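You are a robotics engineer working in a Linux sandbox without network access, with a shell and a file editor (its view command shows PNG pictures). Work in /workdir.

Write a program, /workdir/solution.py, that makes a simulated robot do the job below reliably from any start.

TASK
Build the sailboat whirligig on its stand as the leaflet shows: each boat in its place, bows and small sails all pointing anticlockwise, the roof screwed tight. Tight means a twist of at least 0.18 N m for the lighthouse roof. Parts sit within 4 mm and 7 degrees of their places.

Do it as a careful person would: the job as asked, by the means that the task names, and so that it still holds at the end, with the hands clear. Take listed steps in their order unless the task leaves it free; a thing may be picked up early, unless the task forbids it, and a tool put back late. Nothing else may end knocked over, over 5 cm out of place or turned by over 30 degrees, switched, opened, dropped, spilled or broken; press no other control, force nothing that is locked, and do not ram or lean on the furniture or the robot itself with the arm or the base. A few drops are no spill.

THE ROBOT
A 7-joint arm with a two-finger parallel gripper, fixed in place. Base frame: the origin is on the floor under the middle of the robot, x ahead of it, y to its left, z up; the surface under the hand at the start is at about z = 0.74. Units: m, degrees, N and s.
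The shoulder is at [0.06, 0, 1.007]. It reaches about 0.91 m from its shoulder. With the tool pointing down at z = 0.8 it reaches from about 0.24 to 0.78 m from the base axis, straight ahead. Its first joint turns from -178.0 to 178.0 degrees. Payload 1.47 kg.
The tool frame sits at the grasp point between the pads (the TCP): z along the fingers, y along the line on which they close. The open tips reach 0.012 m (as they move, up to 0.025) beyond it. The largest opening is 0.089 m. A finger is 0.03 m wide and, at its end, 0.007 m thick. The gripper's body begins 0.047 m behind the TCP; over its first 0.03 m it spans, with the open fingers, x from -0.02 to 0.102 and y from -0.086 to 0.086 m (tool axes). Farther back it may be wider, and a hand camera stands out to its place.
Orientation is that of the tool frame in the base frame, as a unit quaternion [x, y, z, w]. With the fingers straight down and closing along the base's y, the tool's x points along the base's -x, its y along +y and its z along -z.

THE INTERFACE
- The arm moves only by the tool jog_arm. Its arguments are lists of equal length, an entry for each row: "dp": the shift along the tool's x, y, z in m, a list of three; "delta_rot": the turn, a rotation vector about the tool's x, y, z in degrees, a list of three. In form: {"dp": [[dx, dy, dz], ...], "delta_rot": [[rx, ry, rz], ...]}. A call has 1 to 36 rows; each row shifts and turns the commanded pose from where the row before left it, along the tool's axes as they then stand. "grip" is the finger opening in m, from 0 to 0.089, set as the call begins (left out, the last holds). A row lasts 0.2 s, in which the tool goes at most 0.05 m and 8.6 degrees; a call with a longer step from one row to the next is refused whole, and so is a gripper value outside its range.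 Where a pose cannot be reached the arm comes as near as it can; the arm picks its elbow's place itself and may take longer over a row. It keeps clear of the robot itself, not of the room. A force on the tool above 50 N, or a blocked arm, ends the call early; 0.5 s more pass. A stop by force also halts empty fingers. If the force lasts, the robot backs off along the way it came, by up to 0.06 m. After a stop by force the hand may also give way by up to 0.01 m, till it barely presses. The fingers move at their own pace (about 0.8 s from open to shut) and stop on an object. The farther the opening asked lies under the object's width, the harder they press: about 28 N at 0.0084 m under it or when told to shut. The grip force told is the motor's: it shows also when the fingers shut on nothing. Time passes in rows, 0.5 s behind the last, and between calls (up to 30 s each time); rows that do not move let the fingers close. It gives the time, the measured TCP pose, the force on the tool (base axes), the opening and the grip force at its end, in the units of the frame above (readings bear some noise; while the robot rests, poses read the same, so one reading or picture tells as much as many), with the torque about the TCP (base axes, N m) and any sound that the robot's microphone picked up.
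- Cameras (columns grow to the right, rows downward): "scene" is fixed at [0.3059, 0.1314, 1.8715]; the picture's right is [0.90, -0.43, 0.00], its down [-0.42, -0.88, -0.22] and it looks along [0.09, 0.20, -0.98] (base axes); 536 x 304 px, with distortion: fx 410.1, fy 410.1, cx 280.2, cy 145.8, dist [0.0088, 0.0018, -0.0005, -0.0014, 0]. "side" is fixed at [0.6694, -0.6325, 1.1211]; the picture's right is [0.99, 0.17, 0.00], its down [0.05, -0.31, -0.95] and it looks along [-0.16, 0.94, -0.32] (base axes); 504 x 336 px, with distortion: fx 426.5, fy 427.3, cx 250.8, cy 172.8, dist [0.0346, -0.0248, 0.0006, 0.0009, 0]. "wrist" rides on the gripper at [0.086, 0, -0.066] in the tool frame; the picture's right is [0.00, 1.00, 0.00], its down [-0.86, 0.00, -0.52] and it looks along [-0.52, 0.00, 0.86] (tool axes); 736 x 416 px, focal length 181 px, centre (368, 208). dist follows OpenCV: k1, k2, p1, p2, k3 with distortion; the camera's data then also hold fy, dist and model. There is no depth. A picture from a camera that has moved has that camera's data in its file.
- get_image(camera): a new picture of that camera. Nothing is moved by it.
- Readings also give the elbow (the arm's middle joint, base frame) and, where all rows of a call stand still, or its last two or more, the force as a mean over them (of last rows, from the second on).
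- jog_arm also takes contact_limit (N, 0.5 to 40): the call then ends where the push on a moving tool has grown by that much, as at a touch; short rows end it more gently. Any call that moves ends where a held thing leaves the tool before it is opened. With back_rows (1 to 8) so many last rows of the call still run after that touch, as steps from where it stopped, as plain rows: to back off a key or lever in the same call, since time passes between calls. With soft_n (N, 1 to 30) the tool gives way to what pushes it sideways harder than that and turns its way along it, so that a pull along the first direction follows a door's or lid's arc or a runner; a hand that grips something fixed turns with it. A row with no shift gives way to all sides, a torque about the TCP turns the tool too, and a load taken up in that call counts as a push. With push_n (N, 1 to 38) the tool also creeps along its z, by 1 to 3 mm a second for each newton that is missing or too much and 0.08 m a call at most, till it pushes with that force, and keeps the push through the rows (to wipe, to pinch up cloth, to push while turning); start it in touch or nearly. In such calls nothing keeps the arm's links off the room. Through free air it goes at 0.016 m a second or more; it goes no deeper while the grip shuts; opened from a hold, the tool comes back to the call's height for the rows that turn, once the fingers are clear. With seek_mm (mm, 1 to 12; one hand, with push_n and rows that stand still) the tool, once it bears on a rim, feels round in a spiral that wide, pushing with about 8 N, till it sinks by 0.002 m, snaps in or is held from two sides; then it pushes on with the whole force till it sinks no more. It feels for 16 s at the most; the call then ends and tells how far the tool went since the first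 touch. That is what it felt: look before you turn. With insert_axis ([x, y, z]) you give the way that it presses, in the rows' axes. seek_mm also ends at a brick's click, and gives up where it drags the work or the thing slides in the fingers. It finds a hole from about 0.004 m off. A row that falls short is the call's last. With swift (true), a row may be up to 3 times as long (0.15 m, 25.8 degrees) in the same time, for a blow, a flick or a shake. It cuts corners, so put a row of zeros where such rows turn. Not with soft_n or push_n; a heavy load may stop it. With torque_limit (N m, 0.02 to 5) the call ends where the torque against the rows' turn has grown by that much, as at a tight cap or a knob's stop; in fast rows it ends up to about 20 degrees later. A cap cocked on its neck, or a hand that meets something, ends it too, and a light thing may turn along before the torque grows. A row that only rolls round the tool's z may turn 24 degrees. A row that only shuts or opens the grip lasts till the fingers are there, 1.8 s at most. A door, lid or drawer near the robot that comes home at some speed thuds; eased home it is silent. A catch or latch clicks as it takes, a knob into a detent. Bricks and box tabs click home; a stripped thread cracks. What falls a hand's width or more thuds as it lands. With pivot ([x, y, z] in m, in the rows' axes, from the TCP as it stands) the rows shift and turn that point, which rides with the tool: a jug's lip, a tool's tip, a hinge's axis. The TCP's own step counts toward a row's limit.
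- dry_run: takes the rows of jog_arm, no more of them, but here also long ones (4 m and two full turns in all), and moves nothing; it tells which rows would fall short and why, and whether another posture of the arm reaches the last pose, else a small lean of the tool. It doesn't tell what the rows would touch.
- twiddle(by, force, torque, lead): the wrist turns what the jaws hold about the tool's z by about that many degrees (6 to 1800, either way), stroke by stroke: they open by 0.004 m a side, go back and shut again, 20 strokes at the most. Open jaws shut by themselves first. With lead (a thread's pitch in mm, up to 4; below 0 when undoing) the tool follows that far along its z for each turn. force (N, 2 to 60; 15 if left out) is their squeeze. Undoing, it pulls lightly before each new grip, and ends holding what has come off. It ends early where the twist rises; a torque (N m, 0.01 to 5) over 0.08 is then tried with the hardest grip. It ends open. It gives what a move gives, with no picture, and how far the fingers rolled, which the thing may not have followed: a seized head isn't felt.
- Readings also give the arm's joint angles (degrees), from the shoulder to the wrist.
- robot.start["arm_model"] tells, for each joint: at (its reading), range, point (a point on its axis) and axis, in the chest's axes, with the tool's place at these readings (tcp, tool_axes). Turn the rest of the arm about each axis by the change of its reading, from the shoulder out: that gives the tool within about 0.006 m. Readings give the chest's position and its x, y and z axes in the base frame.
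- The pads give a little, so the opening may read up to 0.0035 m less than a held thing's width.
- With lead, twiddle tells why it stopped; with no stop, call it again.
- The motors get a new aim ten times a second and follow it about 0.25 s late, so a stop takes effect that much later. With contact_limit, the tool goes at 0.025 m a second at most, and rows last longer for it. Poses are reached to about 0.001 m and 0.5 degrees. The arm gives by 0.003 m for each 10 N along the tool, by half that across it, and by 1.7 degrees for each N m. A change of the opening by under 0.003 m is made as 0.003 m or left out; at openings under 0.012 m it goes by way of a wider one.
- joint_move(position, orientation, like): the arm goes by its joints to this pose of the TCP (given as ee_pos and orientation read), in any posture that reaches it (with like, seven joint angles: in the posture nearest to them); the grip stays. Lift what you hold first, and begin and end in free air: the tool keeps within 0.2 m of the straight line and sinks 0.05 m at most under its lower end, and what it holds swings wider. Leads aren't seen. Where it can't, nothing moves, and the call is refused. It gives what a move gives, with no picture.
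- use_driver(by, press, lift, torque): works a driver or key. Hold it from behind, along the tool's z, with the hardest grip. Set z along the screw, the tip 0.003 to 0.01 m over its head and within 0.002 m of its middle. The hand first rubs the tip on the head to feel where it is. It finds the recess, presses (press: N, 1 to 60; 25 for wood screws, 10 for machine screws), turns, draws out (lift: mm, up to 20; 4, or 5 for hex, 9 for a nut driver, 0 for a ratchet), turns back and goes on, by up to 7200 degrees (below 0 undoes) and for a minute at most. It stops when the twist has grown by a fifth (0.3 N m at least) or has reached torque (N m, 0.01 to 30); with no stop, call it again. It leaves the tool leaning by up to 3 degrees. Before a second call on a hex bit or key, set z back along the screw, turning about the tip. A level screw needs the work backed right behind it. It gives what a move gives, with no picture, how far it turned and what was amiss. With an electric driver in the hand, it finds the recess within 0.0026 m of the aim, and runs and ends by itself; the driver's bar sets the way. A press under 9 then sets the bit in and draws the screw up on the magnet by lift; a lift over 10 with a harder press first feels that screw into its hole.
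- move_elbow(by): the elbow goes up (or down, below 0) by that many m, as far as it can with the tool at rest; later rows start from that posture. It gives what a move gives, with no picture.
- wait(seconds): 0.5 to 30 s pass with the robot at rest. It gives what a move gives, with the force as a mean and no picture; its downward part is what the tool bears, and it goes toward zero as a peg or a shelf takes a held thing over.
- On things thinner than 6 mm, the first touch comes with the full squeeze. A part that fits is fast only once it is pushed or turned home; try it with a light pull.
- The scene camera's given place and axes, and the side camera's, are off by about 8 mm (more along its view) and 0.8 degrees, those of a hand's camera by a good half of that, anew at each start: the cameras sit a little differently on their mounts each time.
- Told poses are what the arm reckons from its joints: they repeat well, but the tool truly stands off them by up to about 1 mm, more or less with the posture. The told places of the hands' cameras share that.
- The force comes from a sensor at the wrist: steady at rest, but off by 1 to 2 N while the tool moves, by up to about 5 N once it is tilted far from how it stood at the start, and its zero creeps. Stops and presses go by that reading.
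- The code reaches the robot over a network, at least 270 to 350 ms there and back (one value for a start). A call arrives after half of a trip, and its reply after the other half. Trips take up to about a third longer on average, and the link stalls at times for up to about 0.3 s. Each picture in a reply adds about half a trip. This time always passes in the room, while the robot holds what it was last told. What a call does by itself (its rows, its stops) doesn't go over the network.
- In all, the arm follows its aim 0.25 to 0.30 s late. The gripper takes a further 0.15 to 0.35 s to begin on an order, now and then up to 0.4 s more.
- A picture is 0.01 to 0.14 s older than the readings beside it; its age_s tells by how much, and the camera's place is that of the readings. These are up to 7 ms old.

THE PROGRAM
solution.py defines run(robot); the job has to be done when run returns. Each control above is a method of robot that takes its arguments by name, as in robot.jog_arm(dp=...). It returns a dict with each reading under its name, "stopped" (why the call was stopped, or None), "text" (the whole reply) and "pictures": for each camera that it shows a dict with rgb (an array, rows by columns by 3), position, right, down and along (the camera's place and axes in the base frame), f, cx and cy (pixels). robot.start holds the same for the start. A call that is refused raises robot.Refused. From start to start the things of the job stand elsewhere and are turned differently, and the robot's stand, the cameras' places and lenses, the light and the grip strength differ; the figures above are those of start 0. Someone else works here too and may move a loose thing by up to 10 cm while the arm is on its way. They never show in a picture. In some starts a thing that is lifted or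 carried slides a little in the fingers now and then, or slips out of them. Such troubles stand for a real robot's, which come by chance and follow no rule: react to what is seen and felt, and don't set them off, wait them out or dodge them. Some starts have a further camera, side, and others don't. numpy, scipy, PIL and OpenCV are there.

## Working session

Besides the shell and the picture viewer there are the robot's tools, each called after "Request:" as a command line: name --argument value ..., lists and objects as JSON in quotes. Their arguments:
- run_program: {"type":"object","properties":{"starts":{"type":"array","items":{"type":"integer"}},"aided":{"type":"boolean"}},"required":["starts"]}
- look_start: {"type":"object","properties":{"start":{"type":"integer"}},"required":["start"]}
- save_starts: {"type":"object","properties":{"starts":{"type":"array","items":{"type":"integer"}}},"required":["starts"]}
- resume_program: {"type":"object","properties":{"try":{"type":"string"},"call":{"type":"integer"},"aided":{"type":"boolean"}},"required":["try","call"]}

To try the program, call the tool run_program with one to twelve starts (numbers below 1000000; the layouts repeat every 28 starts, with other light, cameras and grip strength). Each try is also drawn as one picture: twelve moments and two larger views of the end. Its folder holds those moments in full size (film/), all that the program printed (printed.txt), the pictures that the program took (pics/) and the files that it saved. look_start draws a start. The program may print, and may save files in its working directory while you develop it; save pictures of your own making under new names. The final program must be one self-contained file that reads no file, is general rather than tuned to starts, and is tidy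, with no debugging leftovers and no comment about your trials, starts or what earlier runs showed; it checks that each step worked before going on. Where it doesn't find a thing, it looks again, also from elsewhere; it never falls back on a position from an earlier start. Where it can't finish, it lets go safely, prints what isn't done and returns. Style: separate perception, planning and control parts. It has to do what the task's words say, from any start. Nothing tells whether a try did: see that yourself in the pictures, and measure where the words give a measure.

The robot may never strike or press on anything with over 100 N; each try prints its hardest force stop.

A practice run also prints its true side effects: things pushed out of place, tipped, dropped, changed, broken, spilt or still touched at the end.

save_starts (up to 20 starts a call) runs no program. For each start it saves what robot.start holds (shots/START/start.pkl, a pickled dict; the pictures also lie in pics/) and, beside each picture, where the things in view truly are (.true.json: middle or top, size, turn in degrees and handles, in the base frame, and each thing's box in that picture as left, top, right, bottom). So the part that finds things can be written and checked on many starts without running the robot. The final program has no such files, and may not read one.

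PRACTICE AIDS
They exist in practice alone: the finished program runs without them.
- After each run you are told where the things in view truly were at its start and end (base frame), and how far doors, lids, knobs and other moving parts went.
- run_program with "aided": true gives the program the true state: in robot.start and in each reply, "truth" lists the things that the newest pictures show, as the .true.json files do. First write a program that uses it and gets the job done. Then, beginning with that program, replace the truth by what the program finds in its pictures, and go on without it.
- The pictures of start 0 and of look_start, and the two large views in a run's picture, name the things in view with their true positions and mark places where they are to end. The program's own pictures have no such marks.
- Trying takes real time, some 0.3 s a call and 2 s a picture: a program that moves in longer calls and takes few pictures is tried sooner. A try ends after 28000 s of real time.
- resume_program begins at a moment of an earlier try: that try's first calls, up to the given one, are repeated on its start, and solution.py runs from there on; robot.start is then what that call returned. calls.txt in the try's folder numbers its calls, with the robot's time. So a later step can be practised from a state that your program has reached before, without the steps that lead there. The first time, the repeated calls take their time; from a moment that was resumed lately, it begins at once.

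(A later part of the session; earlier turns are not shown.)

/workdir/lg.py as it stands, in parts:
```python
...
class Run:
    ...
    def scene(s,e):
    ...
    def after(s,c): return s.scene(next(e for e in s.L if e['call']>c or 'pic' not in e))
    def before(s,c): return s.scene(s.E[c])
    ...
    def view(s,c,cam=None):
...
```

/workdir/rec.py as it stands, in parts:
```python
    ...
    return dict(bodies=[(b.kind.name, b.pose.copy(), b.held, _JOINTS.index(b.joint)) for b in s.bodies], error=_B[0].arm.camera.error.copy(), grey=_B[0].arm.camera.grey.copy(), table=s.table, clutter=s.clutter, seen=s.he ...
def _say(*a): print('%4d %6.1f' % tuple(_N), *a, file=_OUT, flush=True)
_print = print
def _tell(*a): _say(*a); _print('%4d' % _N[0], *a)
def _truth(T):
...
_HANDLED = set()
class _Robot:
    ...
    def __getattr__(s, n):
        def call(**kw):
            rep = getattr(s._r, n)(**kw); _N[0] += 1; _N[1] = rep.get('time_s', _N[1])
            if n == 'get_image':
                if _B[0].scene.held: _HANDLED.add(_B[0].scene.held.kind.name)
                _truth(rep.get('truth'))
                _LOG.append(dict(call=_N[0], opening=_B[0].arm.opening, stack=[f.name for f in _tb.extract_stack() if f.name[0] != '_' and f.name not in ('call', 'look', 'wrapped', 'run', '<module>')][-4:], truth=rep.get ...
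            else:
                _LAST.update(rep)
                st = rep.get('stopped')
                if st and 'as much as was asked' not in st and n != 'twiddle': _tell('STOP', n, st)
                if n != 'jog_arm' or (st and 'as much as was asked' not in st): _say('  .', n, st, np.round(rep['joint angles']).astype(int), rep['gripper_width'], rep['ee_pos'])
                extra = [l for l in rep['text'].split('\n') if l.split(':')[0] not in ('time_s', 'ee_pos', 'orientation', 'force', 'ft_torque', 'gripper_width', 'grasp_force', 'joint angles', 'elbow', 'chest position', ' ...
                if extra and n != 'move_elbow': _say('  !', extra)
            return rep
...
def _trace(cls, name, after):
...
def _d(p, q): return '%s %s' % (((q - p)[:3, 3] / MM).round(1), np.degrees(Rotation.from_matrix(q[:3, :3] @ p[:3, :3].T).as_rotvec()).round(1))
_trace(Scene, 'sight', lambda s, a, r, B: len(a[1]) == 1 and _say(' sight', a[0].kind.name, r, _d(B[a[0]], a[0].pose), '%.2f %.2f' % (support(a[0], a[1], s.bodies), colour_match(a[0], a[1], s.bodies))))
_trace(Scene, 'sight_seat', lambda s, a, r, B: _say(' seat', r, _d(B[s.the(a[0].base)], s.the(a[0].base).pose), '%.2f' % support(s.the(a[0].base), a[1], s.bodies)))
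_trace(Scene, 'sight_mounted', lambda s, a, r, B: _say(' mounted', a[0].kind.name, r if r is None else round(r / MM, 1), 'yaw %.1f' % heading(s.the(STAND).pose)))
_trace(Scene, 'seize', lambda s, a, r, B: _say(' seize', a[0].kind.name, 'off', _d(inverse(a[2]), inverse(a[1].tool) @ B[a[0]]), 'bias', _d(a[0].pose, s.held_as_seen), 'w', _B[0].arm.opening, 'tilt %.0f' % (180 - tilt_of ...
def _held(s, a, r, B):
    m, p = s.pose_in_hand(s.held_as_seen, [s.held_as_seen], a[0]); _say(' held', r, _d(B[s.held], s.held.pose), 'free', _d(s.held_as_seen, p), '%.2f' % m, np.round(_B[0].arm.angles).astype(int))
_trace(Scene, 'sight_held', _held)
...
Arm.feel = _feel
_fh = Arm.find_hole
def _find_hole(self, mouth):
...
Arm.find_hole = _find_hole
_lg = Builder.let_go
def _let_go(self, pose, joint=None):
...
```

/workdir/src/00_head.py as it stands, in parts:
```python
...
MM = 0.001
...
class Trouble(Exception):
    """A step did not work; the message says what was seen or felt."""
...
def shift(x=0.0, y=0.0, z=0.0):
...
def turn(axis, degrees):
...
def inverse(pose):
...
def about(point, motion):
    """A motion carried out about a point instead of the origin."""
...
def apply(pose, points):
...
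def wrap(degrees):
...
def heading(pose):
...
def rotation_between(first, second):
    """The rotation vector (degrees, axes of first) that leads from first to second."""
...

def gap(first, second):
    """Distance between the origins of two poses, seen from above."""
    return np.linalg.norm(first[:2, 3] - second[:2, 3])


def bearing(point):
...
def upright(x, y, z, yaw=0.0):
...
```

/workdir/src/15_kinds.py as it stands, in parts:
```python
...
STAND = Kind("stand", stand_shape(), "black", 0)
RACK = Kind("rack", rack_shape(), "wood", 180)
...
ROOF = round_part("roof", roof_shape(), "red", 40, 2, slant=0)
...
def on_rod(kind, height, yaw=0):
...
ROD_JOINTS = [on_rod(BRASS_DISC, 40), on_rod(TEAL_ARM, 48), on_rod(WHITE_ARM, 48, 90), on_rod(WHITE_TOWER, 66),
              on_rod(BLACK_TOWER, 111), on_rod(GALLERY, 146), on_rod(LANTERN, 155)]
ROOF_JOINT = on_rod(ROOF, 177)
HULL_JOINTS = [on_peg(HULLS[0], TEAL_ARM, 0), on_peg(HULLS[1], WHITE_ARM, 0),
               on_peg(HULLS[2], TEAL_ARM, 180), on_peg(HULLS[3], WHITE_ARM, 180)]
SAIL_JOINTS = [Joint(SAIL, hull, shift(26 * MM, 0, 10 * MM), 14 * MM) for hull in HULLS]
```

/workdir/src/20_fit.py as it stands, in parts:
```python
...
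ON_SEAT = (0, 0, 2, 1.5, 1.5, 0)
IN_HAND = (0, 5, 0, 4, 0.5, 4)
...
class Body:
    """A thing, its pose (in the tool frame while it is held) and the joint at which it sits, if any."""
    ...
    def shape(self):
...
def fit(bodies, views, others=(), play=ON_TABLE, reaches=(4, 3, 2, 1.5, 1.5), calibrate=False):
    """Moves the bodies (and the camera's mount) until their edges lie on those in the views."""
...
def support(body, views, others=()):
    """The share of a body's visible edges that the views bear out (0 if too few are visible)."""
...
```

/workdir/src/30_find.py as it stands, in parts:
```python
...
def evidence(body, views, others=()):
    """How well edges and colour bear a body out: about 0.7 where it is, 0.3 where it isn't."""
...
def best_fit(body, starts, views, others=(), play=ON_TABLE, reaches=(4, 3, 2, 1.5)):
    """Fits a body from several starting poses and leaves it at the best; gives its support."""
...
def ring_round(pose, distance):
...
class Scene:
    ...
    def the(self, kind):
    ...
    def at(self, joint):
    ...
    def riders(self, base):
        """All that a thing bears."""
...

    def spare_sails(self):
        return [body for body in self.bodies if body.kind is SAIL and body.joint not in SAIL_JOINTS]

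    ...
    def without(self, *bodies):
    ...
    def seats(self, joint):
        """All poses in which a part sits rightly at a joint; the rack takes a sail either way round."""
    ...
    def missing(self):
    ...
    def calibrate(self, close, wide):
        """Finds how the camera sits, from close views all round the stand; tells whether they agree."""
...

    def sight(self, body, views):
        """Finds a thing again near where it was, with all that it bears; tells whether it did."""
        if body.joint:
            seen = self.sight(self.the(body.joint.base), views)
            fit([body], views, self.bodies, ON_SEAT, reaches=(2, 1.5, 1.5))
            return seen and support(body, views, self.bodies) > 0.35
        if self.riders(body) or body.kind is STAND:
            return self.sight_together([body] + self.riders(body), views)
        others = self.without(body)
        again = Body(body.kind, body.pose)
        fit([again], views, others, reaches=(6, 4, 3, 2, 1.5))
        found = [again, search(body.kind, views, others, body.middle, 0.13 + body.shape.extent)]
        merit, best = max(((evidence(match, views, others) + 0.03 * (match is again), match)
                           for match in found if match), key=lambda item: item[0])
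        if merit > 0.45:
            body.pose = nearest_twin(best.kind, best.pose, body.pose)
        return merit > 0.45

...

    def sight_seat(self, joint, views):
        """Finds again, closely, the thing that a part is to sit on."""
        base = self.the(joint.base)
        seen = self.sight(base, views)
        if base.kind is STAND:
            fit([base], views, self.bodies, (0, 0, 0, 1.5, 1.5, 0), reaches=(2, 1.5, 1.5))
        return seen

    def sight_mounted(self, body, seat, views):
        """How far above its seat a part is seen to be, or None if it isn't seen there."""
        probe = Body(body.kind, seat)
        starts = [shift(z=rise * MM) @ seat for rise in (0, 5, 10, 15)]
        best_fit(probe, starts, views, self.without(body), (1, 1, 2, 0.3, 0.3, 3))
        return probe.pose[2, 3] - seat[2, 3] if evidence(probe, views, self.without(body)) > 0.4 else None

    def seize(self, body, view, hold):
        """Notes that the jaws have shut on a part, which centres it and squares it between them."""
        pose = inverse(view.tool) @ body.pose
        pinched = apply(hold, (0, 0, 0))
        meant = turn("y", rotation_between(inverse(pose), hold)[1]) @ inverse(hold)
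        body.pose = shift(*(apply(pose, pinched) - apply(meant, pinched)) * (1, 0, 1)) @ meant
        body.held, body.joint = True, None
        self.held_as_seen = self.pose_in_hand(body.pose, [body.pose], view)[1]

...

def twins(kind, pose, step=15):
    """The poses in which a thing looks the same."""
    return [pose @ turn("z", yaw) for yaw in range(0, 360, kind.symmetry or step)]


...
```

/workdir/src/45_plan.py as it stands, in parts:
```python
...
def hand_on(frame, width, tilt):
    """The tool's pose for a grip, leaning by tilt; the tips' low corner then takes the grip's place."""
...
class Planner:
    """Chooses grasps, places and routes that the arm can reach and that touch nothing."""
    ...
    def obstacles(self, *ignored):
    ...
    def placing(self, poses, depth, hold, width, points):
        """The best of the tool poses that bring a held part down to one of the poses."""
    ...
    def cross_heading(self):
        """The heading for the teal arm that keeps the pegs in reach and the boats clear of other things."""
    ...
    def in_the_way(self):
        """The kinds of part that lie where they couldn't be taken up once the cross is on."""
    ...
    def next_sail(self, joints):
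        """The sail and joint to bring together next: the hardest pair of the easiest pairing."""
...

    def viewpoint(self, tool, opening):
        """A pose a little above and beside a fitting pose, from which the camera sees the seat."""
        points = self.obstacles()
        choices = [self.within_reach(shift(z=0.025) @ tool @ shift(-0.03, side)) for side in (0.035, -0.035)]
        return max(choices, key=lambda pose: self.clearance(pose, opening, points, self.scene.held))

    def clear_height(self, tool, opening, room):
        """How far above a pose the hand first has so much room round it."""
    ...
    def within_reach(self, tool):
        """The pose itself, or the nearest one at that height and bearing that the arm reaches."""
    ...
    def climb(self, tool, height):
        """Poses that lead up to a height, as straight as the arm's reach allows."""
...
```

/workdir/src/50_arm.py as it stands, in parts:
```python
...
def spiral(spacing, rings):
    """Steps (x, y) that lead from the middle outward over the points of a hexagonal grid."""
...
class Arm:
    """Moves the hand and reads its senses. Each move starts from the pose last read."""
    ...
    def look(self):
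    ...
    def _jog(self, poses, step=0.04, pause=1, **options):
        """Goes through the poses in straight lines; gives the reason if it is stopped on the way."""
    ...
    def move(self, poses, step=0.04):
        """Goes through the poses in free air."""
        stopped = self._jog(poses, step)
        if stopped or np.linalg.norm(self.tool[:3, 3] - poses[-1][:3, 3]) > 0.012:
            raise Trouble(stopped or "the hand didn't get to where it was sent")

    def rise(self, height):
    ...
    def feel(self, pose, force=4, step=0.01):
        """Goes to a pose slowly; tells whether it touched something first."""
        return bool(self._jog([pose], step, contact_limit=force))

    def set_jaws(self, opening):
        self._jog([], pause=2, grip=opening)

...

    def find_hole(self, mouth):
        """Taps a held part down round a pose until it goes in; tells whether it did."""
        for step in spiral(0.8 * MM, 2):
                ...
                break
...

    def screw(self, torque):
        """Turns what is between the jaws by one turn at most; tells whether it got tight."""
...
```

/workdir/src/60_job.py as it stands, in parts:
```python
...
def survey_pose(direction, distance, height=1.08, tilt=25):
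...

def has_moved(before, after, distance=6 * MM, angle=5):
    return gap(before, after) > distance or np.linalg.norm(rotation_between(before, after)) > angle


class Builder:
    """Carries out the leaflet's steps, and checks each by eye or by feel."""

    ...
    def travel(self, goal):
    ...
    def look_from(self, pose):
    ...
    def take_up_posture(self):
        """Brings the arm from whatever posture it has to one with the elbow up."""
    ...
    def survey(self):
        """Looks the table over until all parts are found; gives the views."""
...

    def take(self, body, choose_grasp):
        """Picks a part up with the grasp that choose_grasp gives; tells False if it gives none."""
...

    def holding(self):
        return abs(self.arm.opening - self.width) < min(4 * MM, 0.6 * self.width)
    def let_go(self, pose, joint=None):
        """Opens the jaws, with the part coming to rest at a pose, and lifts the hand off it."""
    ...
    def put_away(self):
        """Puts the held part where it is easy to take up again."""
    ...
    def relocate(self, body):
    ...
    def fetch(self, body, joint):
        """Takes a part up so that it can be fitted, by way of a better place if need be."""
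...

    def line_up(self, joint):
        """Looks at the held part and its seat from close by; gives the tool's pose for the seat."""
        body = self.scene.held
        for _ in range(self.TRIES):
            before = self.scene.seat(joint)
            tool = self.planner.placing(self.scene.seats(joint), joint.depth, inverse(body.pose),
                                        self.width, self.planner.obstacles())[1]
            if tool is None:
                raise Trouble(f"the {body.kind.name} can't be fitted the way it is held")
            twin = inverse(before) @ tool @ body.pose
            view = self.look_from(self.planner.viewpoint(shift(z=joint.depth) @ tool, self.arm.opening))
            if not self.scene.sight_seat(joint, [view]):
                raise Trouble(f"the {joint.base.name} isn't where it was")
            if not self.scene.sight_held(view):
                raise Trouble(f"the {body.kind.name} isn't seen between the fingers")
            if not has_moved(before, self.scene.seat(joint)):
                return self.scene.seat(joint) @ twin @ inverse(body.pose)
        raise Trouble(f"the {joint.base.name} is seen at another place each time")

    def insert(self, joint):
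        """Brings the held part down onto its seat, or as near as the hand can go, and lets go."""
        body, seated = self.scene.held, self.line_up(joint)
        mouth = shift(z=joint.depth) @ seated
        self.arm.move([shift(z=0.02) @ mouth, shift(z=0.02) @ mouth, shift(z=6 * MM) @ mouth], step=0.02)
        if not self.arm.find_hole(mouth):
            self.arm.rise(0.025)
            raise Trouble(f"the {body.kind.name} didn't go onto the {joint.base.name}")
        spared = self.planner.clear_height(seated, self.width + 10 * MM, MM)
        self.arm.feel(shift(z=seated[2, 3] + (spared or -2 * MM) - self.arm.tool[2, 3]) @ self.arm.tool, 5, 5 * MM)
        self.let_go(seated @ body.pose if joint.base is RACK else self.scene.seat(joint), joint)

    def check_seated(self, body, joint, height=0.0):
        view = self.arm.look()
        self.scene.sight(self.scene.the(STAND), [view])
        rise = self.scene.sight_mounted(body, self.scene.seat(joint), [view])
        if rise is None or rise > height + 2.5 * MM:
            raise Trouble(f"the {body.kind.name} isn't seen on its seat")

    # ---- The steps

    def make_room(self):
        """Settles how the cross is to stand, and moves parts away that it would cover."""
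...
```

View /workdir/v/a.png

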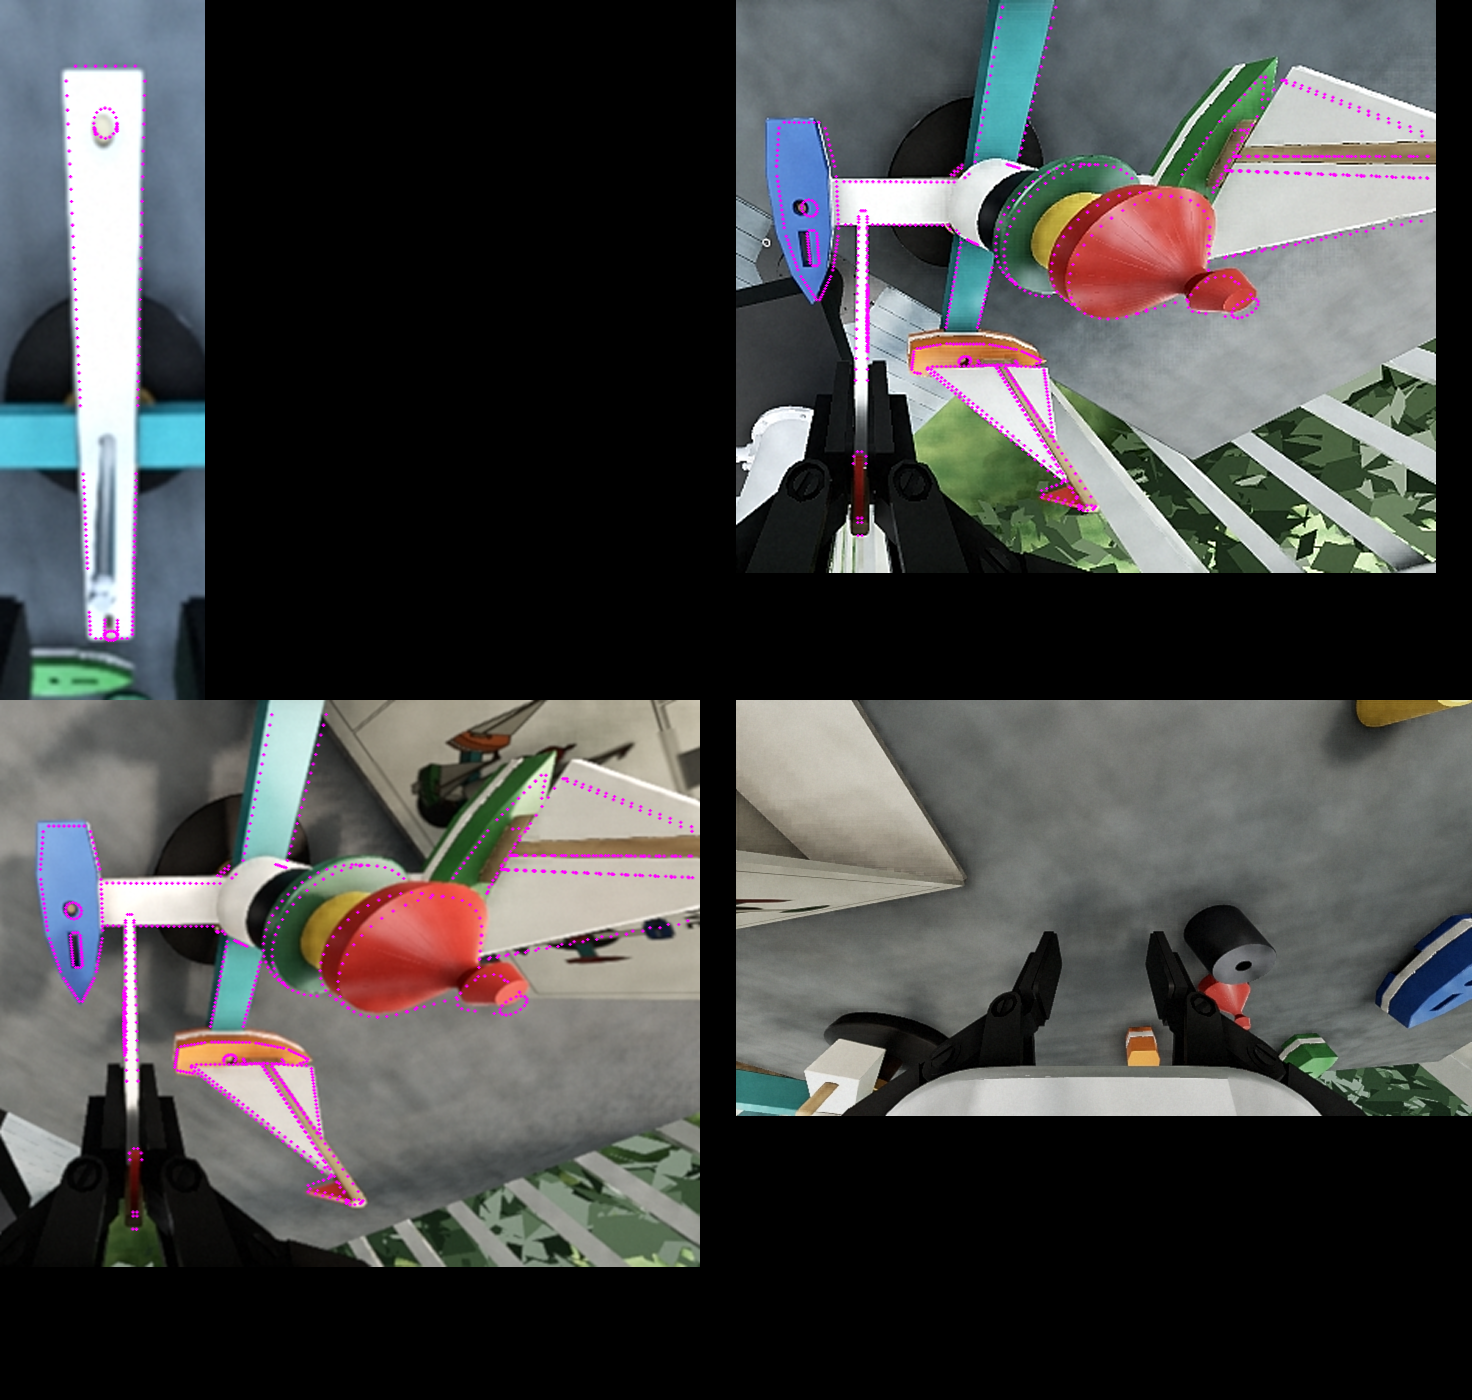

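```bash
cd /workdir && cat > q.py <<'EOF'
from lg import *
for r,c in (('019_start9',355),('019_start11',361)):
    R=Run(r);v=R.view(c);S=R.before(c);T=R.E[c]['truth'];print(np.degrees(v.camera.error[:3]),v.camera.error[3:]*1000)
    for b in S.bodies:
        if b.joint and b.joint.base is not RACK or b.kind is STAND:
            t=min(T,key=lambda t:np.linalg.norm(t['centre']-b.middle)+(b.kind.name.split()[0] not in t['name']));p0=b.pose
            s0=support(b,[v],S.bodies);best_fit(b,[b.pose],[v],S.bodies,(0,0,2,3,3,0),(6,4,3,2,1.5))
            print('%-18s'%b.kind.name,((apply(p0,b.shape.middle)-t['centre'])*1000).round(1),round(wrap(heading(p0)-t['yaw']),1),t['tilt'],'fit',((b.pose-p0)[:2,3]*1000).round(1),round(heading(b.pose)-heading(p0),1),'%.2f %.2f'%(s0,support(b,[v],S.bodies)));b.pose=p0
EOF
python3 q.py
```

```text
[ 0.0981 -0.182  -0.1366] [1.368  0.9866 7.8776]
stand              [ 0.1 -1.7 -1.1] 148.3 0 fit [-3.3  2.9] 0.0 0.36 0.73
teal arm           [-0.5 -1.1  0.5] -0.7 0 fit [-0.9  0.2] 0.6 0.56 0.89
red hull           [ 0.6 -5.5 -0.1] -0.4 0 fit [0. 0.] 0.0 0.00 0.00
blue hull          [ 4.9 -1.5 -0.1] -0.6 0 fit [-3.2  0.1] 0.7 0.19 0.37
orange hull        [-0.3  1.5 -0.1] -0.7 0 fit [-0.2 -0.3] 1.0 0.69 0.73
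green hull         [-3.4 -2.5 -0.1] -0.5 0 fit [1.2 0.9] 1.2 0.55 0.76
white arm          [ 0.2 -2.   0.5] 179.3 0 fit [0.5 1.9] 0.1 0.47 0.60
brass disc         [ 0.2 -1.2 -0. ] -173.7 0 fit [-1.  -1.1] -0.0 0.21 0.41
gallery disc       [ 0.  -1.6  0.4] 5.3 0 fit [-1.4  1.6] 0.0 0.35 0.73
white tower piece  [-0.  -1.5  0.4] 54.3 0 fit [0.6 1.9] -0.0 0.48 0.86
roof               [ 0.1 -1.7 30.4] 4.3 0 fit [-1.4  1.7] -0.1 0.37 0.51
lantern bead       [ 0.1 -1.6 -0.1] 4.3 0 fit [0. 0.] 0.0 0.00 0.00
black tower piece  [ 0.1 -0.6  0.4] -166.7 0 fit [0. 0.] 0.0 0.00 0.00
sail               [-0.7  0.9 -0.1] -0.7 0 fit [ 2.  -1.7] 2.5 0.53 0.83
sail               [-0.  -4.9 -0.1] -0.4 0 fit [0. 0.] 0.0 0.00 0.00
sail               [-2.9 -1.9 -0.1] -0.5 0 fit [3.  1.4] 0.6 0.19 0.34
[-0.0017 -0.1554  0.0299] [-3.1055  0.3072  2.7634]
stand              [ 0.9 -3.6 -1.2] -131.7 0 fit [-1.9  3.4] -0.0 0.51 0.86
teal arm           [ 0.6 -2.   0.4] -1.0 0 fit [-0.8  0.1] 1.1 0.45 0.97
red hull           [ 2.1 -7.3 -0.1] -0.9 0 fit [0. 0.] 0.0 0.00 0.00
blue hull          [ 1.2 -1.4 -0.1] -0.8 0 fit [-1.6  1.2] 0.1 0.34 0.87
orange hull        [-1.1  1.2 -0.1] -1.1 0 fit [ 1.4 -0.7] 0.9 0.54 0.70
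green hull         [-1.2 -5.5 -0.1] -0.9 0 fit [0.  6.1] -0.0 0.18 0.96
white arm          [ 0.5 -3.3  0.4] -0.9 0 fit [0.1 0.9] -1.0 0.30 0.43
brass disc         [ 1.3 -3.5 -0.1] -156.7 0 fit [0.  0.1] 0.0 0.33 0.34
gallery disc       [ 0.8 -2.8  0.2] -130.7 0 fit [-1.4  2.7] 0.0 0.18 0.68
white tower piece  [-0.  -3.2  0.3] -53.7 0 fit [0.4 1.1] 0.0 0.24 0.51
roof               [ 0.9 -2.6 30.1] -109.7 0 fit [-0.9  2.5] -0.0 0.15 0.40
lantern bead       [ 0.8 -2.7 -0.3] -109.7 0 fit [0. 0.] 0.0 0.00 0.00
black tower piece  [ 0.6 -2.7  0.2] 37.3 0 fit [0. 0.] 0.0 0.00 0.00
sail               [ 2.4 -7.  -0.3] -0.9 0 fit [0. 0.] 0.0 0.00 0.00
sail               [-1.3 -0.1 -0.3] -1.1 0 fit [ 2.  -1.6] 1.2 0.55 0.80
sail               [-0.9 -5.9 -0.3] -0.9 0 fit [ 0.9 -0.7] 1.0 0.23 0.41
```

```bash
cd /workdir && python3 - <<'EOF'
p='src/30_find.py';s=open(p).read()
i=s.index('    def sight(self');j=s.index('        if self.riders(body) or body.kind is STAND')
s=s[:i]+'''    def sight(self, body, views):
        """Finds a thing again near where it was, with all that it bears; tells whether it did."""
        if body.joint:
            self.sight(self.foundation(body), views)
            pose = self.sight_closely(body, views)
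            body.pose = body.pose if pose is None else pose
            return pose is not None
'''+s[j:]
i=s.index('    def sight_seat(self');j=s.index('    def sight_mounted(')
s=s[:i]+'''    def sight_closely(self, body, views):
        """Where exactly one part of a group is, or None. The group itself is left rigid."""
        probe = Body(body.kind, body.pose)
        starts = [body.pose @ turn("z", yaw) for yaw in (0, -2, 2)] + ring_round(body.pose, 2.5 * MM)
        play = ON_SEAT if body.kind.symmetry else (0, 0, 0) + ON_SEAT[3:]
        merit = best_fit(probe, starts[:None if body.kind.symmetry else 1], views, self.without(body), play, (3, 2, 1.5, 1.5))
        return probe.pose if merit > 0.45 else None

    def sight_seat(self, joint, views):
        """Where exactly a part is to sit, or None if what bears it isn't seen."""
        base = self.the(joint.base)
        self.sight(self.foundation(base), views)
        pose = self.sight_closely(base, views)
        return None if pose is None else pose @ joint.offset

'''+s[j:]
s=s.replace('''    def spare_sails(self):''','''    def foundation(self, body):
        """The thing on the table that bears a body, or else the body itself."""
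        return self.foundation(self.the(body.joint.base)) if body.joint else body

    def spare_sails(self):''')
i=s.index('    def sight_mounted(');j=s.index('    def seize(')
s=s[:i]+'''    def sight_mounted(self, body, views):
        """How far above its seat a mounted part is seen to be, or None if it isn't seen there."""
        probe, others = Body(body.kind, body.pose), self.without(body)
        starts = [shift(z=rise * MM) @ body.pose for rise in (0, -5, 5, 10, 15)]
        best_fit(probe, starts, views, others, (1, 1, 2, 0.4, 0.4, 3))
        return probe.pose[2, 3] - body.pose[2, 3] if evidence(probe, views, others) > 0.4 else None

'''+s[j:]
i=s.index('        self.held_as_seen = self.pose_in_hand');j=s.index('def twins(')
s=s[:i]+'''        merit, self.held_as_seen = self.pose_in_hand([body.pose], view)
        return merit > 0.4

    def pose_in_hand(self, starts, view):
        """The support and the pose of the held part, if it is free to slide between the pads."""
        probe = Body(self.held.kind, starts[0], held=True)
        return best_fit(probe, starts, [view], self.without(self.held), IN_HAND, (3, 2, 1.5, 1.5)), probe.pose

    def sight_held(self, view):
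        """Finds the held part's place between the pads closely; tells whether it is seen there.

        One view tells little about depth, so only the change since the jaws shut is trusted.
        """
        body, before = self.held, self.held_as_seen
        merit, pose = self.pose_in_hand([before], view)
        if merit < 0.75 or has_moved(before, pose, 2 * MM, 2):
            starts = [shift(x * MM, 0, z * MM) @ about((0, 0, 0.015), turn("y", angle)) @ before
                      for x, z, angle in product((0, -4, 4), (0, 4, 8, 12), (0, -10, 10))]
            merit, pose = max((merit + 0.05, pose), self.pose_in_hand(starts, view), key=lambda item: item[0])
        if has_moved(before, pose, 2 * MM, 2):
            body.pose, self.held_as_seen = pose @ inverse(before) @ body.pose, pose
        fit([body], [view], self.bodies, (0, 0, 0, 3, 1, 0), reaches=(3, 2, 1.5))
        return merit > 0.4

    def forget_loose_parts(self):
        self.bodies = [body for body in self.bodies if body.joint or body.held or not body.kind.grips]


'''+s[j:]
open(p,'w').write(s)

p='src/00_head.py';s=open(p).read()
s=s.replace('''def gap(first''','''def has_moved(before, after, distance=6 * MM, angle=5):
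    return (np.linalg.norm(before[:3, 3] - after[:3, 3]) > distance
            or np.linalg.norm(rotation_between(before, after)) > angle)


def gap(first''')
open(p,'w').write(s)

p='src/15_kinds.py';s=open(p).read()
s=s.replace("on_rod(ROOF, 177)","on_rod(ROOF, 182)")
open(p,'w').write(s)

p='src/45_plan.py';s=open(p).read()
s=s.replace('''    def viewpoint(self, tool, opening):
        """A pose a little above and beside a fitting pose, from which the camera sees the seat."""
        points = self.obstacles()
        choices = [self.within_reach(shift(z=0.025) @ tool @ shift(-0.03, side)) for side in (0.035, -0.035)]
''','''    def viewpoint(self, tool, opening, aside):
        """A pose near the given one from which the camera sees past the fingers."""
        points = self.obstacles()
        choices = [self.within_reach(shift(z=0.025) @ tool @ shift(-0.03, side)) for side in (aside, -aside)]
''')
open(p,'w').write(s)

p='src/50_arm.py';s=open(p).read()
i=s.index('    def find_hole(');j=s.index('    def screw(')
s=s[:i]+'''    def work_down(self, height):
        """Lowers a held part to a height; where it catches, taps round until it goes on."""
        ledge, steps = np.inf, None
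        while self.feel(shift(z=height - 1.5 * MM - self.tool[2, 3]) @ self.tool, 3, 2 * MM):
            if self.tool[2, 3] < height + 2 * MM:
                break
            if self.tool[2, 3] < ledge - 2.5 * MM:
                ledge, steps = self.tool[2, 3], iter(spiral(0.8 * MM, 2))
            step = next(steps, None)
            if step is None:
                break
            self.move([shift(z=2 * MM) @ self.tool, shift(*step, 2 * MM) @ self.tool])

'''+s[j:]
s=s.replace('''        if stopped or np.linalg.norm(self.tool[:3, 3] - poses[-1][:3, 3]) > 0.012:''','''        if stopped or has_moved(self.tool, poses[-1], 0.012, 4):''')
s=s.replace('''        """Goes to a pose slowly; tells whether it touched something first."""
        return bool(self._jog([pose], step, contact_limit=force))''','''        """Goes to a pose slowly; tells whether it touched something first."""
        stopped = self._jog([pose], step, contact_limit=force)
        if stopped and "as was asked" not in stopped:
            raise Trouble(stopped)
        return bool(stopped)''')
open(p,'w').write(s)

p='src/60_job.py';s=open(p).read()
i=s.index('def has_moved');j=s.index('class Builder')
s=s[:i]+s[j:]
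i=s.index('    def take(self');j=s.index('    def holding(')
s=s[:i]+'''    def reach_for(self, body, grasp):
        """Brings the open jaws round a part; tells False, with the hand above, if it has been moved."""
        before, hold = body.pose, inverse(body.pose) @ grasp.tool
        self.arm.set_jaws(grasp.opening)
        if not self.scene.sight(body, [self.look_from(shift(z=Planner.HOVER) @ grasp.tool)]):
            raise Trouble(f"the {body.kind.name} isn't where it was")
        if has_moved(before, body.pose):
            return False
        before = body.pose
        self.arm.move([shift(z=Planner.HOVER) @ before @ hold])
        if self.arm.feel(before @ hold):
            raise Trouble(f"the hand touched something on its way to the {body.kind.name}")
        if self.scene.sight(body, [self.arm.look()]) and not has_moved(before, body.pose, 4 * MM):
            return True
        self.arm.rise(Planner.HOVER)
        return False

    def take(self, body, choose_grasp):
        """Picks a part up with the grasp that choose_grasp gives; tells False if it gives none."""
        for _ in range(self.TRIES):
            grasp, before = choose_grasp(), body.pose
            if not grasp:
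                return False
            if self.reach_for(body, grasp):
                break
        else:
            raise Trouble(f"the {body.kind.name} is seen at another place each time")
        self.width = grasp.width
        self.arm.set_jaws(max(grasp.width - 12 * MM, 0.0))
        if not (self.holding() and self.scene.seize(body, self.arm.look(), inverse(before) @ grasp.tool)):
            self.arm.set_jaws(grasp.opening)
            self.scene.bodies.remove(body)
            raise Trouble(f"the jaws didn't shut well on the {body.kind.name}")
        self.arm.rise(Planner.HOVER)
        return True

'''+s[j:]
i=s.index('    def line_up(self');j=s.index('    # ---- The steps')
s=s[:i]+'''    def line_up(self, joint):
        """Looks at the held part and its seat from close by; gives the pose that the part is to take."""
        body = self.scene.held
        for _ in range(self.TRIES):
            before, held = self.scene.seat(joint), body.pose
            tool = self.planner.placing(self.scene.seats(joint), joint.depth, inverse(held),
                                        self.width, self.planner.obstacles())[1]
            if tool is None:
                raise Trouble(f"the {body.kind.name} can't be fitted the way it is held")
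            view = self.look_from(self.planner.viewpoint(shift(z=joint.depth) @ tool, self.arm.opening, 0.035))
            seat = self.scene.sight_seat(joint, [view])
            if seat is None:
                raise Trouble(f"the {joint.base.name} isn't where it was")
            if not self.scene.sight_held(view):
                raise Trouble(f"the {body.kind.name} isn't seen between the fingers")
            if not has_moved(before, self.scene.seat(joint)) and not has_moved(held, body.pose):
                return seat @ inverse(before) @ tool @ held
        raise Trouble(f"the {joint.base.name} is seen at another place each time")

    def insert(self, joint):
        """Brings the held part down onto its seat, or as near as the hand can go, and lets go."""
        body, seat = self.scene.held, self.line_up(joint)
        seated = seat @ inverse(body.pose)
        mouth = shift(z=joint.depth) @ seated
        self.arm.move([shift(z=0.02) @ mouth, shift(z=0.02) @ mouth, shift(z=6 * MM) @ mouth], step=0.02)
        self.arm.work_down(seated[2, 3] + self.planner.clear_height(seated, self.width + 10 * MM, MM))
        if self.arm.tool[2, 3] > mouth[2, 3] - 3.5 * MM:
            raise Trouble(f"the {body.kind.name} didn't go onto the {joint.base.name}")
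        self.let_go(self.scene.seat(joint) if joint.base is STAND else seat, joint)

    def height_on_seat(self, body):
        """Looks at a part that has just been fitted; gives how far it stands above its seat."""
        for aside in (0.06, 0.03):
            view = self.look_from(self.planner.viewpoint(self.arm.tool, self.arm.opening, aside))
            self.scene.sight(self.scene.foundation(body), [view])
            height = self.scene.sight_mounted(body, [view])
            if height is not None:
                return height
        self.scene.bodies.remove(body)
        raise Trouble(f"the {body.kind.name} isn't seen on its seat")

    # ---- Getting over trouble

    def recover(self):
        """Empties the hand, backs off and looks the table over anew."""
        if self.scene.held and not self.holding():
            self.scene.bodies.remove(self.scene.held)
        self.arm.move(self.planner.climb(self.arm.tool, self.arm.tool[2, 3] + Planner.HOVER), step=0.02)
        if self.scene.held:
            self.put_away()
        self.travel(survey_pose(bearing(self.arm.tool[:3, 3]), 0.42, 1.12))
        self.take_up_posture()
        self.arm.set_jaws(0.088)
        self.scene.forget_loose_parts()
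        self.survey()

    def attempt(self, step, *arguments):
        """Carries a step out, and tries anew after trouble."""
        for count in range(self.TRIES):
            try:
                if count:
                    self.recover()
                return step(*arguments)
            except Trouble as trouble:
                print(f"Trouble: {trouble}.")
        raise Trouble("the same step failed several times")

'''+s[j:]
i=s.index('    def make_room(self')
s=s[:i]+'''    def part(self, kind):
        if not self.scene.the(kind):
            raise Trouble(f"the {kind.name} is nowhere to be seen")
        return self.scene.the(kind)

    def make_room(self):
        """Settles how the cross is to stand, and moves parts away that it would cover."""
        if self.scene.missing():
            raise Trouble(f"the {self.scene.missing()[0].name} is nowhere to be seen")
        stand = self.scene.the(STAND)
        stand.pose = upright(*stand.pose[:3, 3], self.planner.cross_heading())
        for kind in self.planner.in_the_way():
            self.relocate(self.part(kind))

    def mount(self, joint, body=None):
        body = self.scene.at(joint) or body or self.part(joint.kind)
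        if body.joint is not joint:
            self.fetch(body, joint)
            self.insert(joint)
        if self.height_on_seat(body) > 3.5 * MM:
            raise Trouble(f"the {body.kind.name} hasn't gone all the way down")

    def screw_roof(self):
        roof = self.scene.the(ROOF)
        above = upright(*roof.pose[:3, 3], bearing(roof.pose[:3, 3]))
        grip = hand_on(above @ ROOF.grips[0].frame, ROOF.grips[0].width, 0)
        self.arm.set_jaws(ROOF.grips[0].width + 12 * MM)
        self.travel(shift(z=0.04) @ grip)
        self.arm.feel(grip)
        for _ in range(8):
            tight = self.arm.screw(self.TIGHT)
            self.arm.move([shift(z=max(self.arm.tool[2, 3] - grip[2, 3], -4 * MM)) @ grip])
            if tight:
                break
        self.arm.rise(0.05)
        if not tight or self.height_on_seat(roof) > -2.5 * MM:
            raise Trouble("the roof isn't screwed down")
        roof.pose = shift(z=-5 * MM) @ roof.pose

    def mount_sail(self):
        joints = [joint for joint in SAIL_JOINTS if not self.scene.at(joint)]
        if not self.scene.spare_sails():
            raise Trouble("a sail is nowhere to be seen")
        sail, joint = self.planner.next_sail(joints)
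        self.mount(joint, sail)

    def build(self):
        self.take_up_posture()
        self.calibrate(self.survey())
        self.attempt(self.make_room)
        for joint in ROD_JOINTS + [ROOF_JOINT]:
            self.attempt(self.mount, joint)
        self.attempt(self.screw_roof)
        for joint in HULL_JOINTS:
            self.attempt(self.mount, joint)
        for _ in SAIL_JOINTS:
            self.attempt(self.mount_sail)
        self.travel(survey_pose(bearing(self.arm.tool[:3, 3]), 0.42, 1.12))


def run(robot):
    Builder(robot).build()
'''
open(p,'w').write(s)

p='rec.py';s=open(p).read()
i=s.index("_trace(Scene, 'sight_seat'");j=s.index("_trace(Scene, 'seize'")
s=s[:i]+'''def _close(s, a, r, B):
    _say(' closely', a[0].kind.name, None if r is None else _d(a[0].pose, r) + ' %.2f' % support(Body(a[0].kind, r), a[1], s.without(a[0])))
_trace(Scene, 'sight_closely', _close)
_trace(Scene, 'sight_mounted', lambda s, a, r, B: _say(' mounted', a[0].kind.name, r if r is None else round(r / MM, 1), 'yaw %.1f' % heading(s.the(STAND).pose)))
'''+s[j:]
s=s.replace("_say(' seize', a[0].kind.name, 'off'","_say(' seize', a[0].kind.name, r, 'off'")
s=s.replace("s.pose_in_hand(s.held_as_seen, [s.held_as_seen], a[0]); _say(","s.pose_in_hand([s.held_as_seen], a[0]); (_tell if has_moved(B[s.held], s.held.pose, 1.5 * MM, 1.5) else _say)(")
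i=s.index("_fh = Arm.find_hole");j=s.index("_lg = Builder")
s=s[:i]+'''_wd = Arm.work_down
def _work_down(self, height):
    _TAPS.clear(); _wd(self, height); _say(' down taps', len(_TAPS), ((np.array(_TAPS) - height) / MM).round(1), 'F', _LAST['force'])
Arm.work_down = _work_down
def print(*a, **k): _print(*a, **k) if k else _tell(*a)
'''+s[j:]
s=s.replace("def _say(*a): print(","def _say(*a): _print(").replace("_print = print\n","import builtins; _print = builtins.print\n")
s=s.replace("                if _B[0].scene.held: _HANDLED.add(_B[0].scene.held.kind.name)\n","")
s=s.replace("            rep = getattr(s._r, n)(**kw)","            if _B[0].scene.held: _HANDLED.add(_B[0].scene.held.kind.name)\n            rep = getattr(s._r, n)(**kw)")
open(p,'w').write(s)
EOF
python3 build.py rec.py; cd /tmp && python3 -c "
import sys;sys.path.insert(0,'/workdir');import solution"
```

```text
(no output)
```

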